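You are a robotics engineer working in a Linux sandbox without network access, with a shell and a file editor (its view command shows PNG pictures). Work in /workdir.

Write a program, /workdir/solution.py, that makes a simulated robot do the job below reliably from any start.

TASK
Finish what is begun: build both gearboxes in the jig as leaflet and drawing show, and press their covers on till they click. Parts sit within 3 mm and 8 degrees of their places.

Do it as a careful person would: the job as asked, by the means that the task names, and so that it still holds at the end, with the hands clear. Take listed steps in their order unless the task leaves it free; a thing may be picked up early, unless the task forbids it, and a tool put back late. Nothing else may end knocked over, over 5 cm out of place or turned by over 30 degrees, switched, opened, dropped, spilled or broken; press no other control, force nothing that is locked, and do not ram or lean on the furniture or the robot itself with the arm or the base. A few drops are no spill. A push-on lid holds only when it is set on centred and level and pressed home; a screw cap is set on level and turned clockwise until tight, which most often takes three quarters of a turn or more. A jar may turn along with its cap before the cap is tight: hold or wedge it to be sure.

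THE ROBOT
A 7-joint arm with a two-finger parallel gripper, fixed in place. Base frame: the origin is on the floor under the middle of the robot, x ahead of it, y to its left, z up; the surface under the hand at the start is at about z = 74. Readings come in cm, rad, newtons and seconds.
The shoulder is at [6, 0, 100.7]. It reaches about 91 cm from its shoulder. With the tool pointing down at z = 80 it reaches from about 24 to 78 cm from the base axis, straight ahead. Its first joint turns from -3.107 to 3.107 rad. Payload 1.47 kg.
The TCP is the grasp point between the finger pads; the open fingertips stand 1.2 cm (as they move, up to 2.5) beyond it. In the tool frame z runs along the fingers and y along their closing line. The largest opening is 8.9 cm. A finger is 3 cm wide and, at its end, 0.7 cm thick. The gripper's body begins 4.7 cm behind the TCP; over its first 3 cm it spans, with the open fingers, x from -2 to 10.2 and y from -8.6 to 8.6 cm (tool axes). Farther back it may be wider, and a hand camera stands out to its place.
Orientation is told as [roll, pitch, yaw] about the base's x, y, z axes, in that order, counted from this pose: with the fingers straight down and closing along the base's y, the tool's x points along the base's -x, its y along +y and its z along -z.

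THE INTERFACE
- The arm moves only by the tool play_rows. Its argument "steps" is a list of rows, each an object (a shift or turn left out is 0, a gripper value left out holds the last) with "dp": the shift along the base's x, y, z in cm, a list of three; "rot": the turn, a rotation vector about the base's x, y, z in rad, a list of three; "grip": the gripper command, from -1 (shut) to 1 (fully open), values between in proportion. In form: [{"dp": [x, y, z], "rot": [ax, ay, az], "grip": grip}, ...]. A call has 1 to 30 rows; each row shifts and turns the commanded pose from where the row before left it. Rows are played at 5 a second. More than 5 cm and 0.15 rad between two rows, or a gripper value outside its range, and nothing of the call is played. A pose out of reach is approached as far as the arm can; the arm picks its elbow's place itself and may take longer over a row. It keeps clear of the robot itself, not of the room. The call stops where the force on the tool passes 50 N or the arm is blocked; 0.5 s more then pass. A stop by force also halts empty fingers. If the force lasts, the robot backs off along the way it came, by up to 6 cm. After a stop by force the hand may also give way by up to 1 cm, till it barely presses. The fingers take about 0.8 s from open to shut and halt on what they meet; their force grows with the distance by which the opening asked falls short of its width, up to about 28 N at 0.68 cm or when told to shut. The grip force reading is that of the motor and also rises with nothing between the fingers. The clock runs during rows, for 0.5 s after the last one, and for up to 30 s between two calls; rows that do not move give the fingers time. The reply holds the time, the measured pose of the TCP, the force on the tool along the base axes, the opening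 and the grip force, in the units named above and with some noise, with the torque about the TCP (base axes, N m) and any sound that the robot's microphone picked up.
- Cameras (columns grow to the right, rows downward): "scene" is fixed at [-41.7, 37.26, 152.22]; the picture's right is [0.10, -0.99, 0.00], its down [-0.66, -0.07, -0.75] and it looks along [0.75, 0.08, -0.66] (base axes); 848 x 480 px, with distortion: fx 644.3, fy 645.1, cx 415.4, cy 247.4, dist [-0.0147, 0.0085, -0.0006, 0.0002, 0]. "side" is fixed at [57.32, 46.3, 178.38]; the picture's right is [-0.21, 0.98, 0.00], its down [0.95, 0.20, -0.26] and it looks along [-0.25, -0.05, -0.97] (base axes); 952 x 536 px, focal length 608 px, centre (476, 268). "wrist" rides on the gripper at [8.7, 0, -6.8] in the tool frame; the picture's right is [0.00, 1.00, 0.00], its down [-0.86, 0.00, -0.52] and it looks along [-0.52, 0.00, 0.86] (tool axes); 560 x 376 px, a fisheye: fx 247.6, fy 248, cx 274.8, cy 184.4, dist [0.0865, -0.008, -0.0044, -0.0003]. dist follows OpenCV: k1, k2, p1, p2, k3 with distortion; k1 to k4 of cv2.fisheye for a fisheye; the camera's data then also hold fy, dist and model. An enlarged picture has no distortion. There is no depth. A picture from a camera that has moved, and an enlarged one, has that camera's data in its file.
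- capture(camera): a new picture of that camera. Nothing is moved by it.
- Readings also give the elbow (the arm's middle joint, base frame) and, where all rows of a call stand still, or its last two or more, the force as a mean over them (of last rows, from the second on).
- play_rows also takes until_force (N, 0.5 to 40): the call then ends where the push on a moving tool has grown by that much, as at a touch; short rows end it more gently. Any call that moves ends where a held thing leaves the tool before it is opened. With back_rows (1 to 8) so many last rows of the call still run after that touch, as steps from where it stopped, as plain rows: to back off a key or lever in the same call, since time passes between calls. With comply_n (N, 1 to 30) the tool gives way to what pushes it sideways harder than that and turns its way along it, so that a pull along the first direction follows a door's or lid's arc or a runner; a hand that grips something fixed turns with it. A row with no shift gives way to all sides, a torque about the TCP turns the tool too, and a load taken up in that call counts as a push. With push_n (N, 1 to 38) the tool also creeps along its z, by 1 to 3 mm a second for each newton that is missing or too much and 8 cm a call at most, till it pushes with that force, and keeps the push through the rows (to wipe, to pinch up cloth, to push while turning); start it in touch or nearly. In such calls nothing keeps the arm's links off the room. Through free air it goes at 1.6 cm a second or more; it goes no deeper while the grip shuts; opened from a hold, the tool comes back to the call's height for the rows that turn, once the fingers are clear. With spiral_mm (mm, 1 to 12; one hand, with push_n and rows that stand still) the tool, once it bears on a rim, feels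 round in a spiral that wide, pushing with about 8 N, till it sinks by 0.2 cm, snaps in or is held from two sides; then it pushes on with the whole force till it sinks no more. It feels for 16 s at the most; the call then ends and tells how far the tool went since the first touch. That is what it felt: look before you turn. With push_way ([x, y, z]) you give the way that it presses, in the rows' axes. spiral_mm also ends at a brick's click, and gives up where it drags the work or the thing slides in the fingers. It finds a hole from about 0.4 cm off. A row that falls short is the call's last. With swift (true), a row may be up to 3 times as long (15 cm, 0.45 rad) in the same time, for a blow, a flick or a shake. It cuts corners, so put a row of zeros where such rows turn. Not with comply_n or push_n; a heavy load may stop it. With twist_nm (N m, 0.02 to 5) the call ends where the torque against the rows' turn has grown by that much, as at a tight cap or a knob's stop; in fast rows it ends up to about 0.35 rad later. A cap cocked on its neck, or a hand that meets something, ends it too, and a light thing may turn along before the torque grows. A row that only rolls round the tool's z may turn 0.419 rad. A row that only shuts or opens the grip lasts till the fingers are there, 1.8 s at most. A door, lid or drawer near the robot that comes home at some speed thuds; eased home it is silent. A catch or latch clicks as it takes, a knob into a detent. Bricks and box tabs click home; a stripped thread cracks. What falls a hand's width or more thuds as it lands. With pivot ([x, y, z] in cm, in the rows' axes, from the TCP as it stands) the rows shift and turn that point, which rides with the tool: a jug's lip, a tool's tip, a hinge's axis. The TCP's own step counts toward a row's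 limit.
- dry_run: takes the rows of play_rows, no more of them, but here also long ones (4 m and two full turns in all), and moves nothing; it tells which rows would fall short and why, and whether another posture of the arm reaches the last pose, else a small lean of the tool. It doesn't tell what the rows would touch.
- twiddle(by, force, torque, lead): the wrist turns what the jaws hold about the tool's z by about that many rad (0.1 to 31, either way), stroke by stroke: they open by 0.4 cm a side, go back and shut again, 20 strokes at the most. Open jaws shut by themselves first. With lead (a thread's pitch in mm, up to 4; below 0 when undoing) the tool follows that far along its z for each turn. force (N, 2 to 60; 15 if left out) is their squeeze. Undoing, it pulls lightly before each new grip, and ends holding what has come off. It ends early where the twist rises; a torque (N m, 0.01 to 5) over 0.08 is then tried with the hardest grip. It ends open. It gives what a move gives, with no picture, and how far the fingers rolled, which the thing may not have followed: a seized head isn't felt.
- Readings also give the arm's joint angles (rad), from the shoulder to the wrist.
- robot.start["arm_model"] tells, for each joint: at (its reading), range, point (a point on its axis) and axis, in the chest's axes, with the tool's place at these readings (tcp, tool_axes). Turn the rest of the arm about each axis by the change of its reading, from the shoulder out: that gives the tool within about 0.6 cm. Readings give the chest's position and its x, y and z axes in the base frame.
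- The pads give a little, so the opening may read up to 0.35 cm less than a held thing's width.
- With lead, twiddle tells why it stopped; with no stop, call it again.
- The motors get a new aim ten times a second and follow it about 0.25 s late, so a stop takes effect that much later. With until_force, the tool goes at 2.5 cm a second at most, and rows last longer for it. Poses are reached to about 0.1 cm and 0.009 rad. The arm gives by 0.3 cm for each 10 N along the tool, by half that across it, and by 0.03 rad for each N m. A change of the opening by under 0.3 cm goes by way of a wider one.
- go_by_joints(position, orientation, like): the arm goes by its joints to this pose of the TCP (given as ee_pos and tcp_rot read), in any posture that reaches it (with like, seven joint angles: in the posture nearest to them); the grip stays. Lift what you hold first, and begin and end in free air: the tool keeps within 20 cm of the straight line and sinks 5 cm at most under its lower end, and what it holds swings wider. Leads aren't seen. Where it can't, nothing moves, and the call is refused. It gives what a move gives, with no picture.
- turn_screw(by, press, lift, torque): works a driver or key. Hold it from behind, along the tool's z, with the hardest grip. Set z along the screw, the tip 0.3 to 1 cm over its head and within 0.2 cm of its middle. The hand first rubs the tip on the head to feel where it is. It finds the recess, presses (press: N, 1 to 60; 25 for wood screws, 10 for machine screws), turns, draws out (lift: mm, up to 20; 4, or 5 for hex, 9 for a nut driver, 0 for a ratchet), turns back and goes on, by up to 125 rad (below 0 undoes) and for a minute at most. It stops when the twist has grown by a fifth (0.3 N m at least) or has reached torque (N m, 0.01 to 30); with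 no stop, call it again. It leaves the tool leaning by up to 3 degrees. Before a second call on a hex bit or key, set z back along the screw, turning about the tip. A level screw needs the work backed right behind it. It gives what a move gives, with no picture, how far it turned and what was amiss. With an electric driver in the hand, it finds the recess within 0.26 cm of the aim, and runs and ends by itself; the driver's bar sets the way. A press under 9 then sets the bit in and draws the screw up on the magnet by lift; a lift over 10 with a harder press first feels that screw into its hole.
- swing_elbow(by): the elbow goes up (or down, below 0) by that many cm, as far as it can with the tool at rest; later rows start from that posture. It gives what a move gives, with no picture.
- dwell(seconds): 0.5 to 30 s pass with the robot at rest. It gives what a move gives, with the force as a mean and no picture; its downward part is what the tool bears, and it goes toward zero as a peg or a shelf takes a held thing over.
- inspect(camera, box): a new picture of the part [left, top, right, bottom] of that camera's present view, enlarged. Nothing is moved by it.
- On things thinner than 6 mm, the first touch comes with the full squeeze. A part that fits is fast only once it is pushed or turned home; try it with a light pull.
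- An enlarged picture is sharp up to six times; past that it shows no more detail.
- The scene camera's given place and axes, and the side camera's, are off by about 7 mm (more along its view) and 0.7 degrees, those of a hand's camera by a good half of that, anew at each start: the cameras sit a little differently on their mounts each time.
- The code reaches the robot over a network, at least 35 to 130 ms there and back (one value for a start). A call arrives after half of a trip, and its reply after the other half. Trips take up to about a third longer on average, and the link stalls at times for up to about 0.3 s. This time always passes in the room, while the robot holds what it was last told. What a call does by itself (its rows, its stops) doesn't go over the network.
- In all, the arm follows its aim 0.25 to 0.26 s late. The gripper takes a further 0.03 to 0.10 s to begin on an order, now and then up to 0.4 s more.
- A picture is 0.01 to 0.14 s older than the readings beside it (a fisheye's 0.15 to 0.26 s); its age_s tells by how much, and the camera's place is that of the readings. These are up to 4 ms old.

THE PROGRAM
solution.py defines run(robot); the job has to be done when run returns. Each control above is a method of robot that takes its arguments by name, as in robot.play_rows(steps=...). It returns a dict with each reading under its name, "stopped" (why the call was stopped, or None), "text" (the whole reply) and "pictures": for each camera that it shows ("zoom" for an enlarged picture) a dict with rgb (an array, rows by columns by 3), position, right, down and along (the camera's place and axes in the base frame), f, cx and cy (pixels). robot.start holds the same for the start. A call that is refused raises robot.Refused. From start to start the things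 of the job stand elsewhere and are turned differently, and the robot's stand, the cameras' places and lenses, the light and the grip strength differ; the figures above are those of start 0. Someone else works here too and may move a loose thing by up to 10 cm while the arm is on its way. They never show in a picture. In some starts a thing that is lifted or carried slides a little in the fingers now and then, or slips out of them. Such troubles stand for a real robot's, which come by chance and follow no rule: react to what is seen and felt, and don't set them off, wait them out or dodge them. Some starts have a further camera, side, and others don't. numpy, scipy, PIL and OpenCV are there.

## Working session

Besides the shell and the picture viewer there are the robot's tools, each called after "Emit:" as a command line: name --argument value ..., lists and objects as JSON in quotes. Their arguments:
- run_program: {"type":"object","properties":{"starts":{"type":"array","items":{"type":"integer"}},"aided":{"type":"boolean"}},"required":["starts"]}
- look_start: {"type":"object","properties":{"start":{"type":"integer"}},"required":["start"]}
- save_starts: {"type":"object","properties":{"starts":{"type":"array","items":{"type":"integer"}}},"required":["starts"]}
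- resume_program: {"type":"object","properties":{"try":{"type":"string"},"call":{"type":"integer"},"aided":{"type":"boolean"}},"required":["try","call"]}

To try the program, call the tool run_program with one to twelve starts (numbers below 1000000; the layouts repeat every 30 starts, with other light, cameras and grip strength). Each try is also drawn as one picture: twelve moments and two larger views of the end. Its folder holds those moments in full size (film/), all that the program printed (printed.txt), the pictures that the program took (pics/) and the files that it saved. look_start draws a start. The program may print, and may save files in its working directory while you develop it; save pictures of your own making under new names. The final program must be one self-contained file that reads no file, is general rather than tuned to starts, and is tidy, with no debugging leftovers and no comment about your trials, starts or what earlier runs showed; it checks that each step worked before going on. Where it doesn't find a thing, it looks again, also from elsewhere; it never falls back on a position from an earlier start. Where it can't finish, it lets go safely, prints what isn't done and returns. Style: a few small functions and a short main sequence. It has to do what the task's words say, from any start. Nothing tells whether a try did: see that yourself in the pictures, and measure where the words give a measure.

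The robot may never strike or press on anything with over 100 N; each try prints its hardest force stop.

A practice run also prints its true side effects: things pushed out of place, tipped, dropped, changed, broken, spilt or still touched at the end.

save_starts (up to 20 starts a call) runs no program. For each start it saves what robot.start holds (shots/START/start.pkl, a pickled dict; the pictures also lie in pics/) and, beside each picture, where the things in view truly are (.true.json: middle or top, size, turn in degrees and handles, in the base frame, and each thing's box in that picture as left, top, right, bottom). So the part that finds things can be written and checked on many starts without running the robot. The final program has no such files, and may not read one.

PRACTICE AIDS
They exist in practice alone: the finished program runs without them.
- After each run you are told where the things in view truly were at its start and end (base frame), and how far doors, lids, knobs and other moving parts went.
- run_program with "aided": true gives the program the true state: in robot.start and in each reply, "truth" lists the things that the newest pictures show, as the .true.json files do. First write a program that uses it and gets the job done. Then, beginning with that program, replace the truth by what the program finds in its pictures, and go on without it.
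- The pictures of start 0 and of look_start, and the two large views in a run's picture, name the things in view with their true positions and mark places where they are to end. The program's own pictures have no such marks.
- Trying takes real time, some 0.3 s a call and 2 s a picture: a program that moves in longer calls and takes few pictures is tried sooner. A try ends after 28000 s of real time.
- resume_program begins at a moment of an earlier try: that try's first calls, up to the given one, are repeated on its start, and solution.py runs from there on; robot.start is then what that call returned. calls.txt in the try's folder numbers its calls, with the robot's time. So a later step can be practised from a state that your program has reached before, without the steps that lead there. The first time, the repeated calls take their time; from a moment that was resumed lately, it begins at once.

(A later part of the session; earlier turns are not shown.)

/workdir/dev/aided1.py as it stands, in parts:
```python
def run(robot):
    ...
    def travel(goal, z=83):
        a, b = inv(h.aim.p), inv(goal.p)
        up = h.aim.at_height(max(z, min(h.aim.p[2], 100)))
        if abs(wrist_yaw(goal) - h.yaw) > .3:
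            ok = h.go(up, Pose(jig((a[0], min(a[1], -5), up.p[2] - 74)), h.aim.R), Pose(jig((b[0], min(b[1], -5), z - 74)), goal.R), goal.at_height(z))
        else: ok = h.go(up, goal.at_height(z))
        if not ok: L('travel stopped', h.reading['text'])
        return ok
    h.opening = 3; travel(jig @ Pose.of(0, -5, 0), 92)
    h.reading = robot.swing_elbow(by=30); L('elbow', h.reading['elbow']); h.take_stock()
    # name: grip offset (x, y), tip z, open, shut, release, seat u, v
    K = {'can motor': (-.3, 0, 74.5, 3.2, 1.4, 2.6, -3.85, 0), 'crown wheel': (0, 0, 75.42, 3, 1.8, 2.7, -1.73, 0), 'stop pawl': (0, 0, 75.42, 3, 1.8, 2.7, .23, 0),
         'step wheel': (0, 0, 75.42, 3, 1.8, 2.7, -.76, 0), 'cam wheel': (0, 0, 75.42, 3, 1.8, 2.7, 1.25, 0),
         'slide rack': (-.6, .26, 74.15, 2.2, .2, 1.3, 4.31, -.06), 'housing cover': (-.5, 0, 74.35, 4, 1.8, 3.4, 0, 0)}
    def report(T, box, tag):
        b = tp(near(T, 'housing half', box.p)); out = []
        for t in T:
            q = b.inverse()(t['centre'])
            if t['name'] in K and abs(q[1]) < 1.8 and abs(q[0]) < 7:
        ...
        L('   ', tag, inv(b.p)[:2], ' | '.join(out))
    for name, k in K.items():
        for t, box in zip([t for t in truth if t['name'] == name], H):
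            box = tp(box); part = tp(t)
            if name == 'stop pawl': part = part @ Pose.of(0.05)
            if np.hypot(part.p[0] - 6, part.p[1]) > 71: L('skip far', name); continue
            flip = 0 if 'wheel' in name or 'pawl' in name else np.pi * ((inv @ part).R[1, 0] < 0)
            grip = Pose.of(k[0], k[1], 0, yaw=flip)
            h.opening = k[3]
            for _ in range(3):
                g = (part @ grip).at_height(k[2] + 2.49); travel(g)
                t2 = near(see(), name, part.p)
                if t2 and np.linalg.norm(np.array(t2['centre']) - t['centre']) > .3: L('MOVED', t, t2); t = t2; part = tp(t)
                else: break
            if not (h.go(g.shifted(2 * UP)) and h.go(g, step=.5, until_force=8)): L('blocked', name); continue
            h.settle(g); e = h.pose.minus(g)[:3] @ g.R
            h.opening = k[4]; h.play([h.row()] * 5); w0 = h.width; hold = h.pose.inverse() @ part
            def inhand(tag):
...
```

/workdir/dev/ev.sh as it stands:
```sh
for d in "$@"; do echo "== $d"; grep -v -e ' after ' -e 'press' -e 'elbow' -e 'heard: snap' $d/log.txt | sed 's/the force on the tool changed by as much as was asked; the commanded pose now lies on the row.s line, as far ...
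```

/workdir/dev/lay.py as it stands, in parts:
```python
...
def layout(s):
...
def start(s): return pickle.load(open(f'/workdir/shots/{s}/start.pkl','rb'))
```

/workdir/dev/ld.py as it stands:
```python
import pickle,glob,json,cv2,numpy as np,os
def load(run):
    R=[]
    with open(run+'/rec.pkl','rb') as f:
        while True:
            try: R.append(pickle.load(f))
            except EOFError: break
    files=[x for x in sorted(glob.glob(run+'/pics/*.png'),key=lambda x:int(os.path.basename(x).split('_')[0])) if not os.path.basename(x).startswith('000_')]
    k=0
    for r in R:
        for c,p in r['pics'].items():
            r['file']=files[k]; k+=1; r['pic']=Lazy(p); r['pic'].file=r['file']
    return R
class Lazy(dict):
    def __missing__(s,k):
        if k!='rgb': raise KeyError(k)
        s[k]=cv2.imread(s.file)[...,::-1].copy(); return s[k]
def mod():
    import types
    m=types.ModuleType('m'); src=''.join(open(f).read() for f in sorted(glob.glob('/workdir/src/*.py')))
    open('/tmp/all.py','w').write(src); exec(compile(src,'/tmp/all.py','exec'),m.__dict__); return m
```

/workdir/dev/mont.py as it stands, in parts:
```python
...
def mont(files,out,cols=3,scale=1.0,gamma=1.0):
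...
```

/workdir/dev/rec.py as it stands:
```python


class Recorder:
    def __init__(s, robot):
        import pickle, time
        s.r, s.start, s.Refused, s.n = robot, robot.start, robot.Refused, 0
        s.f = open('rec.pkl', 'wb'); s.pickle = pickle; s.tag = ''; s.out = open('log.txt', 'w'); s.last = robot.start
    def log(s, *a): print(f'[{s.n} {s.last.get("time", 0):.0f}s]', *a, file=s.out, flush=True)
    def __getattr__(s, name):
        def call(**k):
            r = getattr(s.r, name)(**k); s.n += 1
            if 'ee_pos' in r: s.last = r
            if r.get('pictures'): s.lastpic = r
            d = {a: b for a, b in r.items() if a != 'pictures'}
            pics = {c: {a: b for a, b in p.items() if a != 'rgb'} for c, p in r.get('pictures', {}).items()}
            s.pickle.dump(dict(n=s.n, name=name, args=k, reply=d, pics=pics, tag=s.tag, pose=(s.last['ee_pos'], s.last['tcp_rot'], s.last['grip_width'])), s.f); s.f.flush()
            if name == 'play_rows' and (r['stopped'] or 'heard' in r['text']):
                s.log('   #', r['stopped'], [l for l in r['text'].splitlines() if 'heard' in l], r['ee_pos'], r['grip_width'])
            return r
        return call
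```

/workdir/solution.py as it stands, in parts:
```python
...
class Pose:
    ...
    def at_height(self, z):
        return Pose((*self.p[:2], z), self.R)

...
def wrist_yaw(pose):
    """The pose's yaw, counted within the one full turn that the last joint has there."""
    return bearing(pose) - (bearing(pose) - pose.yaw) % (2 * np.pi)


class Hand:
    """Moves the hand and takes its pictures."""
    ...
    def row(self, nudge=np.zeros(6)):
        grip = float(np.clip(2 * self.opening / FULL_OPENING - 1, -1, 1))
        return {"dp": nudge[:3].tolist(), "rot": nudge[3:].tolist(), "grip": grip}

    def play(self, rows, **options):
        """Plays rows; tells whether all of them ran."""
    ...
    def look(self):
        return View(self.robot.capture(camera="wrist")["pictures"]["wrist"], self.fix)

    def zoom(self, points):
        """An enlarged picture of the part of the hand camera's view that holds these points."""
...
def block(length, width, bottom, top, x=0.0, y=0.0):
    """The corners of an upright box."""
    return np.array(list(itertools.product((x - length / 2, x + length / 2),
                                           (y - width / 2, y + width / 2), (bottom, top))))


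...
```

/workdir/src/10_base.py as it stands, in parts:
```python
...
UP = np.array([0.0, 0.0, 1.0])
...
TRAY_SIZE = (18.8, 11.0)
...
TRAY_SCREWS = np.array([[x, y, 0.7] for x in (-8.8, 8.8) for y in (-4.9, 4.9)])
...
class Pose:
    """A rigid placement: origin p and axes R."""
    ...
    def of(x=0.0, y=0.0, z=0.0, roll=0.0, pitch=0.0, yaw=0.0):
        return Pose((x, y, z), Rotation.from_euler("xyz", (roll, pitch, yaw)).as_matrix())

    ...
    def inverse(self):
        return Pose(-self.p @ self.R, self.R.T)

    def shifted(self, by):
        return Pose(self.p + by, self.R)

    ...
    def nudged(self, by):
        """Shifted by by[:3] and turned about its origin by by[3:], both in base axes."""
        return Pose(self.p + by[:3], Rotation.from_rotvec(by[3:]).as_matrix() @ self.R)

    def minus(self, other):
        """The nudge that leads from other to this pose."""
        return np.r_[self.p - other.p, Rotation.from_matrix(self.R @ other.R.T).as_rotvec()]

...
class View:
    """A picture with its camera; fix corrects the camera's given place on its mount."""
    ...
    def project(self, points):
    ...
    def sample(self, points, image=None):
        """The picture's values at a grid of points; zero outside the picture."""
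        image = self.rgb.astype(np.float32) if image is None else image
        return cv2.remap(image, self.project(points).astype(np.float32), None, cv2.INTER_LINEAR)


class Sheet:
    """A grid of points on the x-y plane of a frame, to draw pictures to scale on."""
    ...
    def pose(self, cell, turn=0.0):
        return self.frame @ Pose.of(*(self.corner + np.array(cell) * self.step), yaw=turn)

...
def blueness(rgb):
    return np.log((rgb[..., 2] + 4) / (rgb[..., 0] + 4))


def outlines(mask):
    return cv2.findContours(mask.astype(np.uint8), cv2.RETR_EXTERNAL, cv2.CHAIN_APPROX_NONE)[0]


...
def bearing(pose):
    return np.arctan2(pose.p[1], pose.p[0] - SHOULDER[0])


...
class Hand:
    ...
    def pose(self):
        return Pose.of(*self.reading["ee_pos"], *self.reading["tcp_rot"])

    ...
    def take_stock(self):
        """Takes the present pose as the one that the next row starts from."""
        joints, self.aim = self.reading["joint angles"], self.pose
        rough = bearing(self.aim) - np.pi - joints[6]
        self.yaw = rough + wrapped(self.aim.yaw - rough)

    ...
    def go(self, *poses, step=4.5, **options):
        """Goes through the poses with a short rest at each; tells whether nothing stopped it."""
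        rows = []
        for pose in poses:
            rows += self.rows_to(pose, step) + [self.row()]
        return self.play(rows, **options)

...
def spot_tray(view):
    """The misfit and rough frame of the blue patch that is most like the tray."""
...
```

```bash
cd /workdir && python3 - <<'E'
import sys; sys.path.insert(0,'dev')
from ld import *
for run,N in [('runs/011_start5',50),('runs/011_start7',30)]:
  R=load(run); last=None
  for r in R[:N]:
    if 'joint angles' in r['reply']:
        q=np.array(r['reply']['joint angles']); p=r['reply']['ee_pos']
        if last is None or np.abs(q-last).max()>.15: print(r['n'],r['name'][:5],'b%.2f r%.0f'%(np.arctan2(p[1],p[0]-6),np.hypot(p[1],p[0]-6)),q.round(2).tolist(),r['reply']['elbow']); last=q
for s in (5,7,8,9,10,11,13,14,15,16):
  R=load(f'runs/011_start{s}'); Q=np.array([r['reply']['joint angles']+[r['reply']['elbow'][2]] for r in R if 'joint angles' in r['reply']])
  print(s,'j3',Q[:,2].min().round(2),Q[:,2].max().round(2),'elbow min',Q[:,7].min(), 'j7',Q[:,6].min(),Q[:,6].max())
E
sed -i "s/| cut -c1-170/| grep '\\\\[[0-9]* [0-9]*s' | cut -c1-150/" dev/ev.sh; bash dev/ev.sh runs/011_start{8,9,10,11,13,14,15,16} | grep -v 'housing cover grip' | grep -v -E 'SLID.*\[ ?-?0\.0?[0-9]? +-?0\.0?[0-9]? +-?0\.0?[0-9]? ?\] -?[01] (89|91|1|0) ' | awk '/grip/{last=$0; next} {if(last!=""){print last; last=""} print}'
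```

```text
1 play_ b0.54 r42 [0.69, -0.12, -0.14, 2.32, -0.02, 0.95, -1.8] [7.74, 0.42, 130.33]
3 play_ b1.32 r52 [1.13, 0.36, 0.21, 2.0, -0.1, 0.79, -2.79] [11.4, 14.02, 126.3]
8 play_ b1.32 r52 [1.12, 0.48, 0.2, 2.04, -0.15, 0.64, -2.77] [12.92, 16.91, 124.28]
15 play_ b0.88 r40 [0.97, 0.03, -0.09, 2.48, 0.0, 0.63, 0.14] [10.14, 4.76, 129.65]
16 play_ b0.66 r48 [0.96, 0.25, -0.3, 2.2, 0.12, 0.7, 1.35] [14.32, 9.07, 127.88]
25 play_ b0.81 r37 [1.02, -0.1, -0.22, 2.59, -0.03, 0.64, -1.87] [8.35, 1.29, 129.8]
26 play_ b0.87 r36 [1.24, -0.14, -0.38, 2.62, -0.08, 0.64, -3.02] [7.93, 0.3, 130.74]
28 play_ b0.87 r36 [2.4, -0.52, -1.62, 2.59, -0.85, 0.72, -2.47] [20.57, -5.91, 125.93]
36 play_ b0.87 r36 [2.23, -0.57, -1.38, 2.57, -0.78, 0.86, -2.5] [19.37, -8.86, 125.77]
38 play_ b0.65 r43 [2.62, -0.33, -1.96, 2.34, -0.47, 0.73, -1.35] [18.18, -1.11, 127.8]
41 play_ b0.65 r43 [2.75, -0.42, -2.12, 2.35, -0.6, 0.66, -1.26] [21.06, -1.32, 126.34]
46 play_ b0.65 r44 [2.59, -0.31, -1.93, 2.33, -0.43, 0.76, -1.4] [17.84, -1.42, 128.19]
48 play_ b1.06 r52 [3.06, -1.27, -1.58, 1.91, -1.28, 1.46, -0.55] [34.16, 2.8, 109.23]
1 play_ b0.50 r53 [2.69, -0.43, -2.05, 1.88, -0.43, 1.09, -1.55] [20.89, -2.15, 126.28]
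3 play_ b0.64 r41 [2.52, -0.13, -1.89, 2.43, -0.2, 0.68, -1.57] [13.44, 1.05, 129.81]
5 play_ b0.64 r41 [2.68, -0.29, -2.07, 2.44, -0.45, 0.61, -1.38] [17.68, -0.93, 128.46]
6 play_ b0.63 r41 [2.74, -0.39, -2.16, 2.42, -0.61, 0.58, -1.28] [20.43, -1.47, 126.93]
12 play_ b0.64 r41 [2.44, -0.2, -1.8, 2.42, -0.3, 0.7, -1.49] [14.66, -0.82, 129.13]
14 play_ b0.61 r59 [2.99, -0.84, -2.16, 1.67, -0.78, 1.08, -1.29] [29.92, 0.74, 118.25]
24 play_ b0.59 r49 [2.57, -0.7, -1.87, 2.11, -0.84, 0.98, -1.47] [25.62, -6.5, 122.23]
5 j3 -2.37 0.21 elbow min 103.57 j7 -3.025 3.072
7 j3 -2.16 -1.43 elbow min 100.78 j7 -2.243 3.03
8 j3 -0.52 0.13 elbow min 122.5 j7 -1.806 2.384
9 j3 -0.93 -0.12 elbow min 107.7 j7 -2.634 2.086
10 j3 -0.16 0.9 elbow min 120.83 j7 -2.82 3.032
11 j3 -0.32 0.61 elbow min 116.57 j7 -2.798 2.325
13 j3 -0.71 0.2 elbow min 113.94 j7 -2.644 2.922
14 j3 -0.49 0.71 elbow min 123.48 j7 -2.726 2.986
15 j3 -1.34 -0.08 elbow min 112.53 j7 -2.735 2.239
16 j3 -0.95 -0.06 elbow min 107.21 j7 -3.063 2.461
== runs/011_start8
   ([138 169s] stop pawl grip 2.19 [-0.08 -0.03 -0.07])
[149 180s]   SLID at seat [-0.09  0.04 -0.2 ] 0 90 2.16
   ([240 279s] cam wheel grip 1.79 [-0.05  0.02 -0.03])
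[243 281s]   SLID lifted [-2.99 -0.25 -5.48] 52 90 1.79
[254 293s]   SLID at seat [-15.79  -1.17  -0.71] 0 90 1.79
   ([263 303s] cam wheel grip 2.2 [-0.02 -0.01 -0.02])
[279 319s]   SLID at seat [-0.03 -0.03  0.  ] 0 89 2.2
== runs/011_start9
   ([16 28s] can motor grip 1.9 [-0.07 -0.    0.09])
[23 35s]    # stopped in row 4: TOUCH [] [40.04, 47.18, 78.52] 1.9
   ([198 232s] step wheel grip 2.18 [-0.06  0.06 -0.04])
[210 244s]   SLID at seat [0.07 0.13 0.01] 0 90 2.18
   ([315 371s] slide rack grip 0.67 [ 0.03 -0.05  0.  ])
== runs/011_start10
   ([117 145s] stop pawl grip 2.23 [-0.05  0.04  0.  ])
[124 153s]    # stopped in row 4: TOUCH [] [36.35, 30.55, 78.52] 2.23
   ([186 220s] cam wheel grip 2.21 [0.02 0.02 0.02])
[196 230s]   SLID at seat [-0.07  0.04 -0.  ] 0 91 2.21
   ([212 249s] cam wheel grip 2.19 [-0.03 -0.03 -0.04])
[214 251s]    # stopped in row 2: LEFT [] [28.15, 43.25, 82.91] 1.82
[215 251s]   SLID lifted [-1.94  0.01 -5.42] 83 65 1.82
[217 254s]   DROPPED 1.79
== runs/011_start11
   ([11 22s] can motor grip 1.95 [-0.03  0.01  0.02])
[28 46s]   SLID at seat [ 0.12  0.06 -0.21] 0 0 1.93
   ([45 71s] can motor grip 1.94 [ 0.06 -0.02  0.04])
[53 85s]    # stopped in row 4: TOUCH [] [37.22, 30.01, 78.98] 1.94
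   ([167 220s] stop pawl grip 2.19 [0.02 0.01 0.02])
[174 228s]    # stopped in row 4: TOUCH [] [40.02, 26.85, 78.54] 2.19
   ([271 339s] cam wheel grip 2.2 [ 0.02 -0.02  0.01])
[278 346s]    # stopped in row 4: TOUCH [] [40.65, 26.12, 78.53] 2.2
   ([295 365s] slide rack grip 0.66 [-0.01 -0.02  0.02])
[298 368s]   SLID lifted [-0.04 -0.   -0.14] 0 2 0.66
[311 382s]   SLID at seat [-0.02 -0.01 -0.2 ] 0 2 0.66
   ([328 418s] slide rack grip 0.69 [ 0.02 -0.   -0.01])
[346 450s]   SLID at seat [-0.05 -0.    0.03] 0 2 0.69
[366 478s]   SLID lifted [0.02 0.14 0.03] 0 0 2.59
[380 500s]   SLID at seat [-0.    0.12  0.03] 0 0 2.59
[403 530s]   SLID at seat [ 0.06  0.05 -0.38] 0 0 2.61
== runs/011_start13
   ([15 23s] can motor grip 1.98 [ 0.02 -0.02  0.07])
[22 33s]    # stopped in row 4: TOUCH [] [43.86, 43.6, 78.93] 1.93
   ([248 310s] slide rack grip 0.68 [-0.04  0.03  0.01])
== runs/011_start14
   ([11 18s] can motor grip 1.35 [ 0.02  0.01 -0.01])
[14 21s]   SLID lifted [-7.65  1.9  -6.01] -4 0 1.35
[24 33s]   SLID at seat [-7.11 -9.11 -1.69] -33 0 1.35
   ([41 58s] can motor grip 1.95 [ 0.03 -0.06 -0.06])
[48 66s]    # stopped in row 4: TOUCH [] [42.37, 0.09, 78.53] 1.97
   ([98 126s] crown wheel grip 2.18 [ 0.1  -0.09  0.04])
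[101 128s]   SLID lifted [-0.03 -0.14  0.02] 0 90 2.18
   ([179 214s] step wheel grip 2.17 [-0.   -0.02 -0.02])
[182 216s]   SLID lifted [-0.09  0.01  0.  ] 0 89 2.17
   ([293 342s] slide rack grip 0.69 [-0.02  0.06 -0.05])
[300 352s]    # stopped in row 4: TOUCH [] [46.86, -7.89, 78.58] 0.69
[308 360s]   SLID at seat [-0.03  0.03  0.  ] 0 1 0.69
[403 483s]   SLID at seat [-0.02  0.14  0.01] 0 0 2.58
== runs/011_start15
   ([148 185s] stop pawl grip 2.21 [-0.    0.02  0.  ])
[152 190s]    # stopped in row 9: LEFT [] [50.56, 30.57, 82.04] 1.79
[152 190s] travel stopped time: 189.7
[153 190s]   DROPPED 1.79
   ([259 315s] slide rack grip 0.67 [-0.02 -0.02  0.02])
[278 341s]    # stopped in row 3: TOUCH [] [50.97, 24.71, 78.5] 2.18
[278 341s] blocked slide rack
== runs/011_start16
[7 17s]    # stopped in row 5: TOUCH [] [49.11, 35.46, 77.59] 3.25
[7 17s] blocked can motor
```

```bash
cd /workdir
python3 - <<'E'
s=open('dev/aided1.py').read()
s=s.replace("75.42","75.0")
s=s.replace("""    h.reading = robot.swing_elbow(by=30); L('elbow', h.reading['elbow']); h.take_stock()
""","""    def posture():
        q = h.reading['joint angles']
        if abs(q[2]) < .7: return
        p = Pose(jig((inv(h.aim.p)[0], -8, 16)), h.aim.R); h.go(p); q = h.reading['joint angles']
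        h.reading = robot.go_by_joints(position=p.p.tolist(), orientation=Rotation.from_matrix(p.R).as_euler('xyz').tolist(), like=[bearing(p), 0, 0, 2, 0, 1, bearing(p) - h.yaw - np.pi])
        L('posture', q, h.reading['joint angles'], h.pose.minus(p)); h.take_stock()
    posture()
""")
s=s.replace("            h.opening = k[3]\n","            h.opening = k[3]; posture()\n")
s=s.replace("L('travel stopped', h.reading['text'])","L('travel stopped', h.reading['joint angles'])")
open('dev/aided1.py','w').write(s)
E
cat src/10_base.py dev/rec.py dev/aided1.py > solution.py
```

```text
(no output)
```

Emit:
run_program --starts '[10,15,7]' --aided true

```text
start 10: the program ran to its end; ended at 446 s after 371 calls; force stops 0; side effects: none; picture: runs/012_start10/film.png
truly, at the start (base frame, cm): housing half middle [39.5, 33.7, 75.4], turned -45.0 degrees; can motor middle [38.5, 41.3, 74.8], turned 31.0 degrees; crown wheel middle [22.4, 56.2, 75.6], turned -45.0 degrees; stop pawl middle [25.5, 53.1, 75.5], turned -45.0 degrees; step wheel middle [28.6, 50.0, 75.6], turned -45.0 degrees; cam wheel middle [31.8, 46.9, 75.6], turned -45.0 degrees; slide rack middle [49.0, 34.1, 74.3], turned 108.0 degrees; housing half middle [36.4, 30.6, 75.4], turned -45.0 degrees; can motor middle [30.1, 28.4, 74.8], turned -101.0 degrees; crown wheel middle [18.9, 52.7, 75.6], turned -45.0 degrees; stop pawl middle [22.0, 49.6, 75.5], turned -45.0 degrees; step wheel middle [25.1, 46.5, 75.6], turned -45.0 degrees; cam wheel middle [28.2, 43.3, 75.6], turned -45.0 degrees; slide rack middle [28.0, 21.6, 74.3], turned -99.0 degrees; housing cover middle [42.2, 14.7, 74.5], turned -142.0 degrees; housing cover middle [52.8, 21.9, 74.5], turned -28.0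 degrees
truly, at the end (base frame, cm): housing half middle [39.5, 33.8, 75.4], turned -45.0 degrees; can motor middle [36.9, 36.6, 75.9], turned -45.0 degrees; crown wheel middle [38.3, 35.1, 75.8], turned -46.0 degrees; stop pawl middle [39.7, 33.7, 75.7], turned -44.0 degrees; step wheel middle [39.0, 34.3, 75.8], turned -45.0 degrees; cam wheel middle [40.3, 32.9, 75.8], turned -45.0 degrees; slide rack middle [42.6, 30.6, 75.4], turned -45.0 degrees; housing half middle [36.4, 30.7, 75.4], turned -45.0 degrees; can motor middle [33.7, 33.4, 75.9], turned -45.0 degrees; crown wheel middle [35.1, 31.9, 75.8], turned -45.0 degrees; stop pawl middle [36.5, 30.6, 75.7], turned -45.0 degrees; step wheel middle [35.9, 31.3, 75.8], turned -45.0 degrees; cam wheel middle [37.2, 29.8, 75.8], turned -45.0 degrees; slide rack middle [39.4, 27.6, 75.4], turned -45.0 degrees; housing cover middle [39.5, 33.8, 76.5], turned -45.0 degrees; housing cover middle [36.4, 30.7, 76.5], turned -45.0 degrees

start 15: the program ran to its end; ended at 411 s after 325 calls; force stops 0; side effects: none; picture: runs/012_start15/film.png
truly, at the start (base frame, cm): housing half middle [53.6, 33.7, 75.4], turned -45.0 degrees; can motor middle [49.2, 51.4, 74.8], turned -156.0 degrees; crown wheel middle [36.6, 56.2, 75.6], turned -45.0 degrees; stop pawl middle [39.7, 53.1, 75.5], turned -45.0 degrees; step wheel middle [42.8, 50.0, 75.6], turned -45.0 degrees; cam wheel middle [45.9, 46.9, 75.6], turned -45.0 degrees; slide rack middle [51.3, 10.4, 74.3], turned -142.0 degrees; housing half middle [50.5, 30.6, 75.4], turned -45.0 degrees; can motor middle [28.0, 34.6, 74.8], turned -40.0 degrees; crown wheel middle [33.0, 52.7, 75.6], turned -45.0 degrees; stop pawl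 middle [36.1, 49.6, 75.5], turned -45.0 degrees; step wheel middle [39.3, 46.4, 75.6], turned -45.0 degrees; cam wheel middle [42.4, 43.3, 75.6], turned -45.0 degrees; slide rack middle [51.0, 24.0, 74.3], turned -35.0 degrees; housing cover middle [62.5, 20.5, 74.5], turned -137.0 degrees; housing cover middle [69.6, 0.5, 74.5], turned -78.0 degrees
truly, at the end (base frame, cm): housing half middle [53.6, 33.7, 75.4], turned -45.0 degrees; can motor middle [50.9, 36.4, 75.9], turned -44.0 degrees; crown wheel middle [36.5, 56.2, 75.6], turned -45.0 degrees; stop pawl middle [53.7, 33.7, 76.0], turned -45.0 degrees; step wheel middle [52.5, 34.8, 76.1], turned -45.0 degrees; cam wheel middle [54.6, 32.8, 75.8], turned -45.0 degrees; slide rack middle [56.7, 30.6, 75.4], turned -44.0 degrees; housing half middle [50.6, 30.6, 75.4], turned -45.0 degrees; can motor middle [48.0, 33.3, 75.9], turned -45.0 degrees; crown wheel middle [49.4, 31.8, 75.8], turned -45.0 degrees; stop pawl middle [50.8, 30.4, 75.7], turned -44.0 degrees; step wheel middle [50.2, 31.1, 75.8], turned -45.0 degrees; cam wheel middle [51.6, 29.7, 75.8], turned -45.0 degrees; slide rack middle [51.0, 24.0, 74.3], turned -35.0 degrees; housing cover middle [53.6, 33.8, 76.7], turned -45.0 degrees; housing cover middle [50.6, 30.6, 76.5], turned -45.0 degrees

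start 7: the program ran to its end; ended at 410 s after 352 calls; force stops 0; side effects: none; picture: runs/012_start7/film.png
truly, at the start (base frame, cm): housing half middle [57.2, 30.2, 75.4], turned -45.0 degrees; can motor middle [39.5, 24.6, 74.8], turned -45.0 degrees; crown wheel middle [40.1, 52.7, 75.6], turned -45.0 degrees; stop pawl middle [43.2, 49.6, 75.5], turned -45.0 degrees; step wheel middle [46.3, 46.5, 75.6], turned -45.0 degrees; cam wheel middle [49.4, 43.3, 75.6], turned -45.0 degrees; slide rack middle [53.0, 38.7, 74.3], turned -170.0 degrees; housing half middle [54.0, 27.1, 75.4], turned -45.0 degrees; can motor middle [46.5, 26.8, 74.8], turned -29.0 degrees; crown wheel middle [36.6, 49.1, 75.6], turned -45.0 degrees; stop pawl middle [39.7, 46.0, 75.5], turned -45.0 degrees; step wheel middle [42.8, 42.9, 75.6], turned -45.0 degrees; cam wheel middle [45.9, 39.8, 75.6], turned -45.0 degrees; slide rack middle [50.7, 22.0, 74.3], turned 22.0 degrees; housing cover middle [72.1, 13.0, 74.5], turned -139.0 degrees; housing cover middle [52.0, 13.8, 74.5], turned -113.0 degrees
truly, at the end (base frame, cm): housing half middle [57.1, 30.1, 75.4], turned -45.0 degrees; can motor middle [54.4, 32.8, 75.9], turned -46.0 degrees; crown wheel middle [55.9, 31.2, 75.8], turned -45.0 degrees; stop pawl middle [57.3, 29.8, 75.7], turned -45.0 degrees; step wheel middle [56.6, 30.5, 75.8], turned -45.0 degrees; cam wheel middle [58.0, 29.1, 75.8], turned -45.0 degrees; slide rack middle [53.0, 38.7, 74.3], turned -170.0 degrees; housing half middle [54.0, 27.1, 75.4], turned -45.0 degrees; can motor middle [47.0, 27.0, 74.8], turned 7.0 degrees; crown wheel middle [52.8, 28.3, 75.8], turned 135.0 degrees; stop pawl middle [54.2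, 26.9, 75.7], turned -46.0 degrees; step wheel middle [53.5, 27.7, 75.8], turned -45.0 degrees; cam wheel middle [54.9, 26.2, 75.8], turned -46.0 degrees; slide rack middle [57.0, 23.9, 75.4], turned -45.0 degrees; housing cover middle [57.1, 30.1, 76.5], turned -45.0 degrees; housing cover middle [54.0, 27.1, 76.5], turned -45.0 degrees
```

```bash
cd /workdir; cat > dev/ev2.sh <<'E'
bash dev/ev.sh "$@" | grep -v 'housing cover grip' | grep -v -E 'SLID.*\[ ?-?0\.0?[0-9]? +-?0\.0?[0-9]? +-?0\.0?[0-9]? ?\] -?[01] (89|91|1|0) ' | awk '/grip/{last=$0; next} {if(last!=""){print last; last=""} print}'
E
sed -i "s/| grep '\\\\\[\[0-9\]\* \[0-9\]\*s' |/| grep -e '\\\\[[0-9]* [0-9]*s' |/" dev/ev.sh; bash dev/ev2.sh runs/012_start{10,15,7}; python3 - <<'E'
import sys; sys.path.insert(0,'dev')
from ld import *
for run,a,b in (('runs/011_start10',211,216),('runs/011_start15',147,154)):
  for r in load(run)[a:b]: print(r['n'],r['name'],len(r['args'].get('steps',[])),r['reply'].get('time'),r['reply'].get('ee_pos'),r['reply'].get('grip_width'),r['reply'].get('grip_force'))
E
```

```text
== runs/012_start10
   ([187 221s] step wheel grip 2.19 [-0.01  0.02 -0.04])
[190 223s]   SLID lifted [0.15 0.04 0.  ] 0 90 2.19
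[196 229s]   SLID at seat [ 0.08  0.07 -0.  ] 0 89 2.19
   ([290 346s] slide rack grip 0.66 [ 0.02  0.   -0.01])
[293 348s]   SLID lifted [ 0.13 -0.09  0.  ] 0 0 0.66
[302 359s]   SLID at seat [ 0.16 -0.01  0.09] 0 0 0.66
[307 364s] posture [0.019, -0.298, 0.661, 2.485, 0.248, 0.906, 1.285] [0.552, -0.232, 0.143, 2.489, 0.056, 0.88, 1.433] [ 0.06  0.01 -0.01  0.   -0.  
[331 396s]   SLID at seat [ 0.02  0.01 -0.25] 0 0 2.58
== runs/012_start15
   ([10 18s] can motor grip 1.95 [-0.02 -0.01 -0.04])
[30 47s] posture [1.684, 0.202, -1.063, 2.117, 0.223, 0.934, 1.29] [0.696, 0.101, -0.038, 2.122, 0.012, 0.92, 1.435] [-0.02  0.02 -0.04  0.    0.01  0
   ([64 90s] crown wheel grip 2.2 [-0.01 -0.01 -0.01])
[65 92s]    # stopped in row 4: LEFT [] [36.59, 56.16, 78.92] 1.76
[67 94s]   SLID lifted [-0.05 -0.25 -5.44] -1 90 1.76
[69 96s]   DROPPED 1.76
   ([126 161s] stop pawl grip 2.2 [-0.01  0.02 -0.01])
[133 169s]    # stopped in row 4: TOUCH [] [50.73, 30.4, 78.56] 2.2
   ([214 260s] cam wheel grip 2.17 [-0.    0.04  0.02])
[217 263s]   SLID lifted [0.12 0.04 0.  ] -1 90 2.17
   ([264 322s] slide rack grip 0.69 [ 0.06 -0.03  0.03])
[281 346s]    # stopped in row 4: TOUCH [] [50.62, 24.51, 78.19] 2.17
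[281 346s] blocked slide rack
== runs/012_start7
[3 8s] posture [2.559, -0.365, -1.988, 2.035, -0.396, 0.991, -1.587] [0.473, 0.159, 0.012, 2.049, -0.005, 0.932, -1.869] [-0.    0.02 -0.01 -0.   -0. 
   ([41 50s] can motor grip 1.93 [-0.13 -0.05  0.03])
[43 53s]    # stopped in row 3: LEFT [] [46.13, 26.92, 83.16] 1.37
[44 53s]   SLID lifted [ 0.3   0.46 -6.16] 36 0 1.37
[46 55s]   DROPPED 1.37
   ([60 71s] crown wheel grip 2.19 [-0.03 -0.1  -0.01])
[63 74s]   SLID lifted [-0.03 -0.14  0.06] 0 90 2.19
[76 88s]   SLID at seat [ 0.   -0.14 -0.15] 0 90 2.19
   ([191 216s] step wheel grip 2.2 [-0.01  0.16 -0.06])
[194 218s]   SLID lifted [0.04 0.14 0.03] 0 91 2.2
[203 227s]   SLID at seat [-0.11  0.14 -0.03] 0 91 2.2
   ([242 270s] cam wheel grip 2.22 [0.   0.   0.01])
[259 289s]    # stopped in row 5: TOUCH [] [53.72, 38.5, 77.74] 2.24
[259 289s] blocked slide rack
[312 358s]   SLID at seat [0.02 0.13 0.05] 0 0 2.6
212 play_rows 5 248.6 [28.16, 43.3, 77.89] 2.19 13.1
213 play_rows 4 249.9 [28.12, 43.24, 79.35] 2.19 13.5
214 play_rows 2 251.3 [28.15, 43.25, 82.91] 1.82 0.0
215 inspect 0 None None None None
216 play_rows 7 254.1 [37.15, 29.91, 82.02] 1.79 0.0
148 play_rows 5 184.6 [36.16, 49.59, 77.92] 2.21 10.9
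149 play_rows 4 185.9 [36.22, 49.66, 79.38] 2.21 10.8
150 play_rows 2 186.9 [36.13, 49.79, 82.91] 2.21 11.3
151 inspect 0 None None None None
152 play_rows 9 189.7 [50.56, 30.57, 82.04] 1.79 0.0
153 inspect 0 None None None None
154 capture 0 None None None None
```

```bash
cd /workdir
python3 - <<'E'
import sys; sys.path.insert(0,'dev')
from ld import *; from mont import mont; from lay import *
m=mod()
ims=[]
for s in (0,9,12,21,22,27):
    R=load(f'runs/009_start{s}'); T,J,yaw,u,v=layout(s)
    H=[t for t in T if t['name']=='housing half']
    P=[r for r in R if 'file' in r and r['tag']=='housing']
    r=P[0]; view=m.View(r['pic'])
    t=min(H,key=lambda t:np.linalg.norm(np.array(t['centre'][:2])-r['pose'][0][:2]))
    sh=m.Sheet(m.Pose.of(*t['centre'][:2],76,yaw=np.radians(yaw)),(13,4),0.0125)
    ims.append(view.sample(sh.points)[...,::-1].astype(np.uint8))
mont(ims,'v/a.jpg',2,0.9,0.55)
E
```

```text
(no output)
```

View /workdir/v/a.jpg

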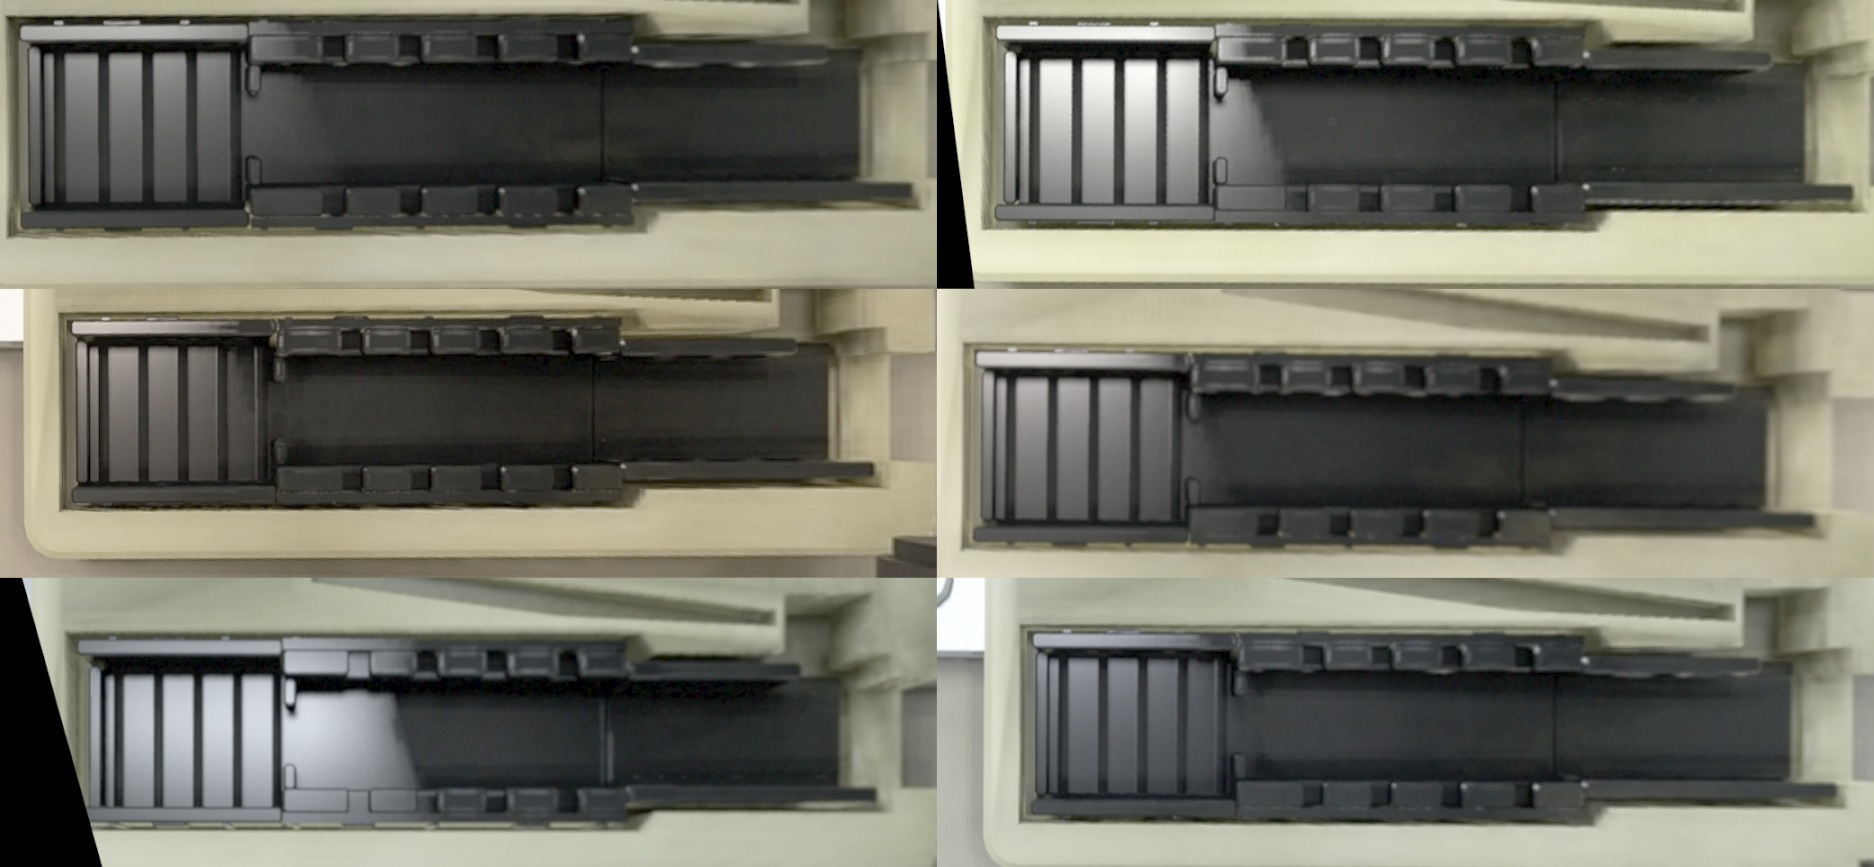

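```bash
cd /workdir && cat > src/20_calibrate.py <<'E'


def screw_pixels(view, tray):
    """Pairs of a screw's place on the tray and its pixel, for the screws that show clearly."""
    sheet = Sheet(tray.shifted(TRAY_SCREWS[0, 2] * UP), np.add(TRAY_SIZE, 3), 0.025)
    blue = cv2.GaussianBlur(blueness(view.sample(sheet.points)), None, 1)
    labels, _ = ndimage.label(blue < np.median(blue[blue > 0.38]) - 0.25)
    pairs = []
    for label, area in enumerate(np.bincount(labels.ravel()) * sheet.step ** 2):
        if 0.2 < area < 0.55:
            middle, axes, _ = cv2.fitEllipse(cv2.convexHull(outlines(labels == label)[0]))
            spot = sheet.pose(middle).p
            gaps = np.linalg.norm(tray(TRAY_SCREWS) - spot, axis=1)
            if gaps.min() < 1.3 and max(axes) < 1.35 * min(axes):
                pairs.append((TRAY_SCREWS[gaps.argmin()], view.project(spot)))
    return pairs


def solve_mount(views, tray):
    """The hand camera's true place on its mount and the tray's frame, from views of its screws."""
    sightings = [(view, *pair) for view in views for pair in screw_pixels(view, tray)]
    if len(sightings) < 12:
        return None

    def unpack(x):
        return Pose().nudged(x[:6]), tray @ Pose.of(x[6], x[7], yaw=x[8])

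    def misses(x):
        fix, frame = unpack(x)
        return np.concatenate([View(view.picture, fix).project(frame(screw)) - pixel
                               for view, screw, pixel in sightings])

    result = least_squares(misses, np.zeros(9), loss="soft_l1")
    return unpack(result.x) if np.median(np.abs(result.fun)) < 1.5 else None
E
cat > dev/t_cal.py <<'E'
import sys; sys.path.insert(0,'dev')
from ld import *; from mont import mont; from lay import *
np.set_printoptions(precision=3,suppress=True,linewidth=200)
m=mod(); out={}
for s in (0,9,12,21,22,27):
    R=load(f'runs/009_start{s}'); T,J,yaw,u,v=layout(s)
    V=[m.View(r['pic']) for r in R if 'file' in r and r['tag']=='cal']
    ov=[m.View(r['pic']) for r in R if 'file' in r and r['tag']=='over']
    mis,tray=min((m.spot_tray(x) for x in V[:1]),key=lambda x:x[0])
    fix,tr=m.solve_mount(V,tray)
    res=[]
    for w in V:
        w2=m.View(w.picture,fix)
        res+= [(w2.project(tr(a))-b)/w.focal[0]*np.linalg.norm(tr(a)-w2.camera.p)*10 for a,b in m.screw_pixels(w,tray)]
    res=np.array(res)
    jig=m.Pose.of(*J[:2],74,yaw=np.radians(yaw))
    print(s,round(mis,2),len(res),'rms mm',res.std().round(3),np.abs(res).max().round(2),fix.minus(m.Pose()),jig.inverse()(tr.p),np.degrees(tr.yaw).round(2), (tr.p-tray.p))
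    out[s]=(fix.p,fix.R,tr.p,tr.R)
pickle.dump(out,open('dev/cal9.pkl','wb'))
E
python3 dev/t_cal.py
```

```text
0 0.12 15 rms mm 0.194 0.56 [ 0.15  -0.384  1.048 -0.012  0.     0.012] [-21.337   3.394   0.   ] -45.92 [0.387 0.012 0.   ]
9 0.05 16 rms mm 0.341 0.84 [ 0.385 -0.466  0.349 -0.011 -0.014  0.015] [-21.299   3.39    0.   ] -45.89 [-0.038  0.183  0.   ]
12 0.04 18 rms mm 0.122 0.26 [ 0.306  0.128 -0.245  0.002 -0.001  0.002] [-21.316   3.447   0.   ] -45.41 [0.265 0.16  0.   ]
21 0.02 13 rms mm 0.261 0.84 [ 0.059  0.191  0.399  0.001 -0.026  0.049] [-21.302   3.43    0.   ] -47.53 [ 0.088 -0.437  0.   ]
22 0.04 14 rms mm 0.177 0.43 [ 0.192  0.017 -0.307 -0.003 -0.026  0.041] [-21.419   3.384   0.   ] -47.62 [-0.202 -0.112  0.   ]
27 0.03 17 rms mm 0.381 0.78 [-0.034 -0.083 -0.423  0.003  0.008 -0.022] [-21.301   3.502   0.   ] -43.31 [-0.211  0.213  0.   ]
```

```bash
cd /workdir && cat > dev/t_cal2.py <<'E'
import sys; sys.path.insert(0,'dev')
from ld import *; from mont import mont; from lay import *
from scipy.optimize import least_squares
np.set_printoptions(precision=2,suppress=True,linewidth=200)
m=mod(); ims=[]
for s in (0,9,12,21,22,27):
    R=load(f'runs/009_start{s}'); T,J,yaw,u,v=layout(s)
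    V=[m.View(r['pic']) for r in R if 'file' in r and r['tag']=='cal']
    mis,tray=m.spot_tray(V[0])
    S=[(i,w,a,b) for i,w in enumerate(V) for a,b in m.screw_pixels(w,tray)]
    tray=m.Pose.of(*tray.p,yaw=np.radians(yaw))
    def f(x):
        fix=m.Pose().nudged(x[:6]); tr=tray@m.Pose.of(x[6],x[7])
        return np.concatenate([(m.View(w.picture,fix).project(tr(a*[1+x[8]/8.8,1+x[9]/4.9,1]))-b)/w.focal[0]*np.linalg.norm(tr(a)-w.camera.p)*10 for i,w,a,b in S])
    r=least_squares(f,np.zeros(10)); print(s,r.x[:3],r.x[3:6]*1000,r.x[8:],r.fun.std().round(3))
    if s in (9,27):
        for (i,w,a,b),e in zip(S,r.fun.reshape(-1,2)):
            print('   ',i,a[:2],e)
            c=cv2.getRectSubPix(w.rgb,(44,44),tuple(b.astype(float))); c=cv2.resize(c,None,fx=3,fy=3,interpolation=cv2.INTER_CUBIC)[...,::-1].copy()
            cv2.circle(c,(66,66),1,(0,0,255),-1); ims.append(c)
mont(ims,'v/a.jpg',11,1,0.8)
E
python3 dev/t_cal2.py
```

```text
0 [ 0.05 -0.33  0.94] [-11.04   8.9   -1.31] [0.05 0.03] 0.189
9 [ 0.3  -0.44  0.23] [-11.13  -6.7    2.17] [0.06 0.03] 0.336
    0 [-8.8 -4.9] [-0.57 -0.07]
    0 [ 8.8 -4.9] [0.11 0.3 ]
    0 [-8.8  4.9] [ 0.12 -0.38]
    0 [8.8 4.9] [0.17 0.39]
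    1 [-8.8 -4.9] [0.18 0.15]
    1 [-8.8  4.9] [ 0.62 -0.39]
    1 [8.8 4.9] [ 0.3  -0.21]
    2 [-8.8 -4.9] [0.21 0.01]
    2 [ 8.8 -4.9] [-0.22  0.31]
    2 [-8.8  4.9] [0.08 0.57]
    2 [8.8 4.9] [-0.1   0.63]
    3 [-8.8 -4.9] [-0.42 -0.43]
    3 [ 8.8 -4.9] [-0.26 -0.04]
    3 [-8.8  4.9] [ 0.19 -0.69]
    3 [8.8 4.9] [-0.05 -0.  ]
    4 [-8.8  4.9] [-0.45 -0.24]
12 [ 0.26  0.12 -0.23] [ 1.78  2.33 -3.56] [-0.01 -0.  ] 0.121
21 [-0.21  0.12  0.44] [-2.11 -2.65 11.02] [-0.03 -0.02] 0.296
22 [-0.12  0.02 -0.35] [-3.55 -1.66  2.35] [0.02 0.01] 0.246
27 [ 0.2  -0.01 -0.7 ] [ 2.79 -8.98  2.35] [0.12 0.07] 0.352
    0 [-8.8 -4.9] [0.2 0.6]
    0 [ 8.8 -4.9] [-0.01 -0.34]
    0 [-8.8  4.9] [-0.31  0.55]
    0 [8.8 4.9] [-0.17 -0.08]
    1 [-8.8 -4.9] [ 0.3  -0.17]
    1 [-8.8  4.9] [ 0.37 -0.61]
    1 [8.8 4.9] [ 0.28 -0.21]
    2 [-8.8 -4.9] [-0.26  0.31]
    2 [ 8.8 -4.9] [0.11 0.7 ]
    2 [-8.8  4.9] [-0.6   0.25]
    2 [8.8 4.9] [ 0.03 -0.06]
    3 [-8.8 -4.9] [-0.02 -0.07]
    3 [ 8.8 -4.9] [ 0.44 -0.3 ]
    3 [-8.8  4.9] [ 0.1  -0.59]
    3 [8.8 4.9] [ 0.31 -0.42]
    4 [ 8.8 -4.9] [-0.59  0.18]
    4 [8.8 4.9] [-0.22  0.2 ]
```

View /workdir/v/a.jpg

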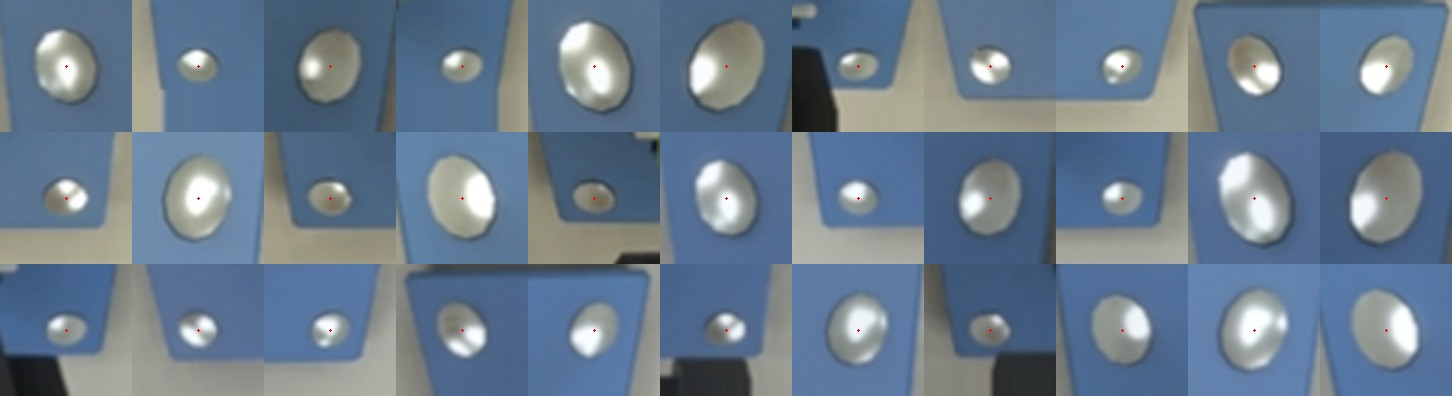

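```bash
cd /workdir && cat > dev/exp_cal.py <<'E'


def run(robot):
    robot = Recorder(robot); h = Hand(robot)
    misfit, tray = min((spot_tray(View(p)) for p in robot.start['pictures'].values()), key=lambda x: x[0])
    h.opening = 3.0
    h.go(Pose((tray @ Pose.of(0, -5)).at_height(h.pose.p[2]).p), tray @ Pose.of(3, -2, 18))
    robot.tag = 'first'; misfit, tray = spot_tray(h.look())
    for yaw, s in ((0, 1), (np.pi, -1)):
        for U in (-8.8 * s, 8.8 * s):
            for d, z in ((0, 11), (6, 7)):
                g = tray @ Pose.of(U + s * d, -1, z, yaw=yaw)
                if yaw and abs(wrist_yaw(g) - h.yaw) > 1: h.go(Pose(tray((8, -8, 14)), h.aim.R), Pose(tray((8, -8, 14)), g.R))
                h.go(g); robot.tag = 'a'; h.zoom(tray(block(1.5, 11.5, .6, .6, x=U)))
                h.play([h.row()] * 3); robot.tag = 'b'; h.zoom(tray(block(1.5, 11.5, .6, .6, x=U)))
E
cat src/*.py dev/rec.py dev/exp_cal.py > solution.py
```

```text
(no output)
```

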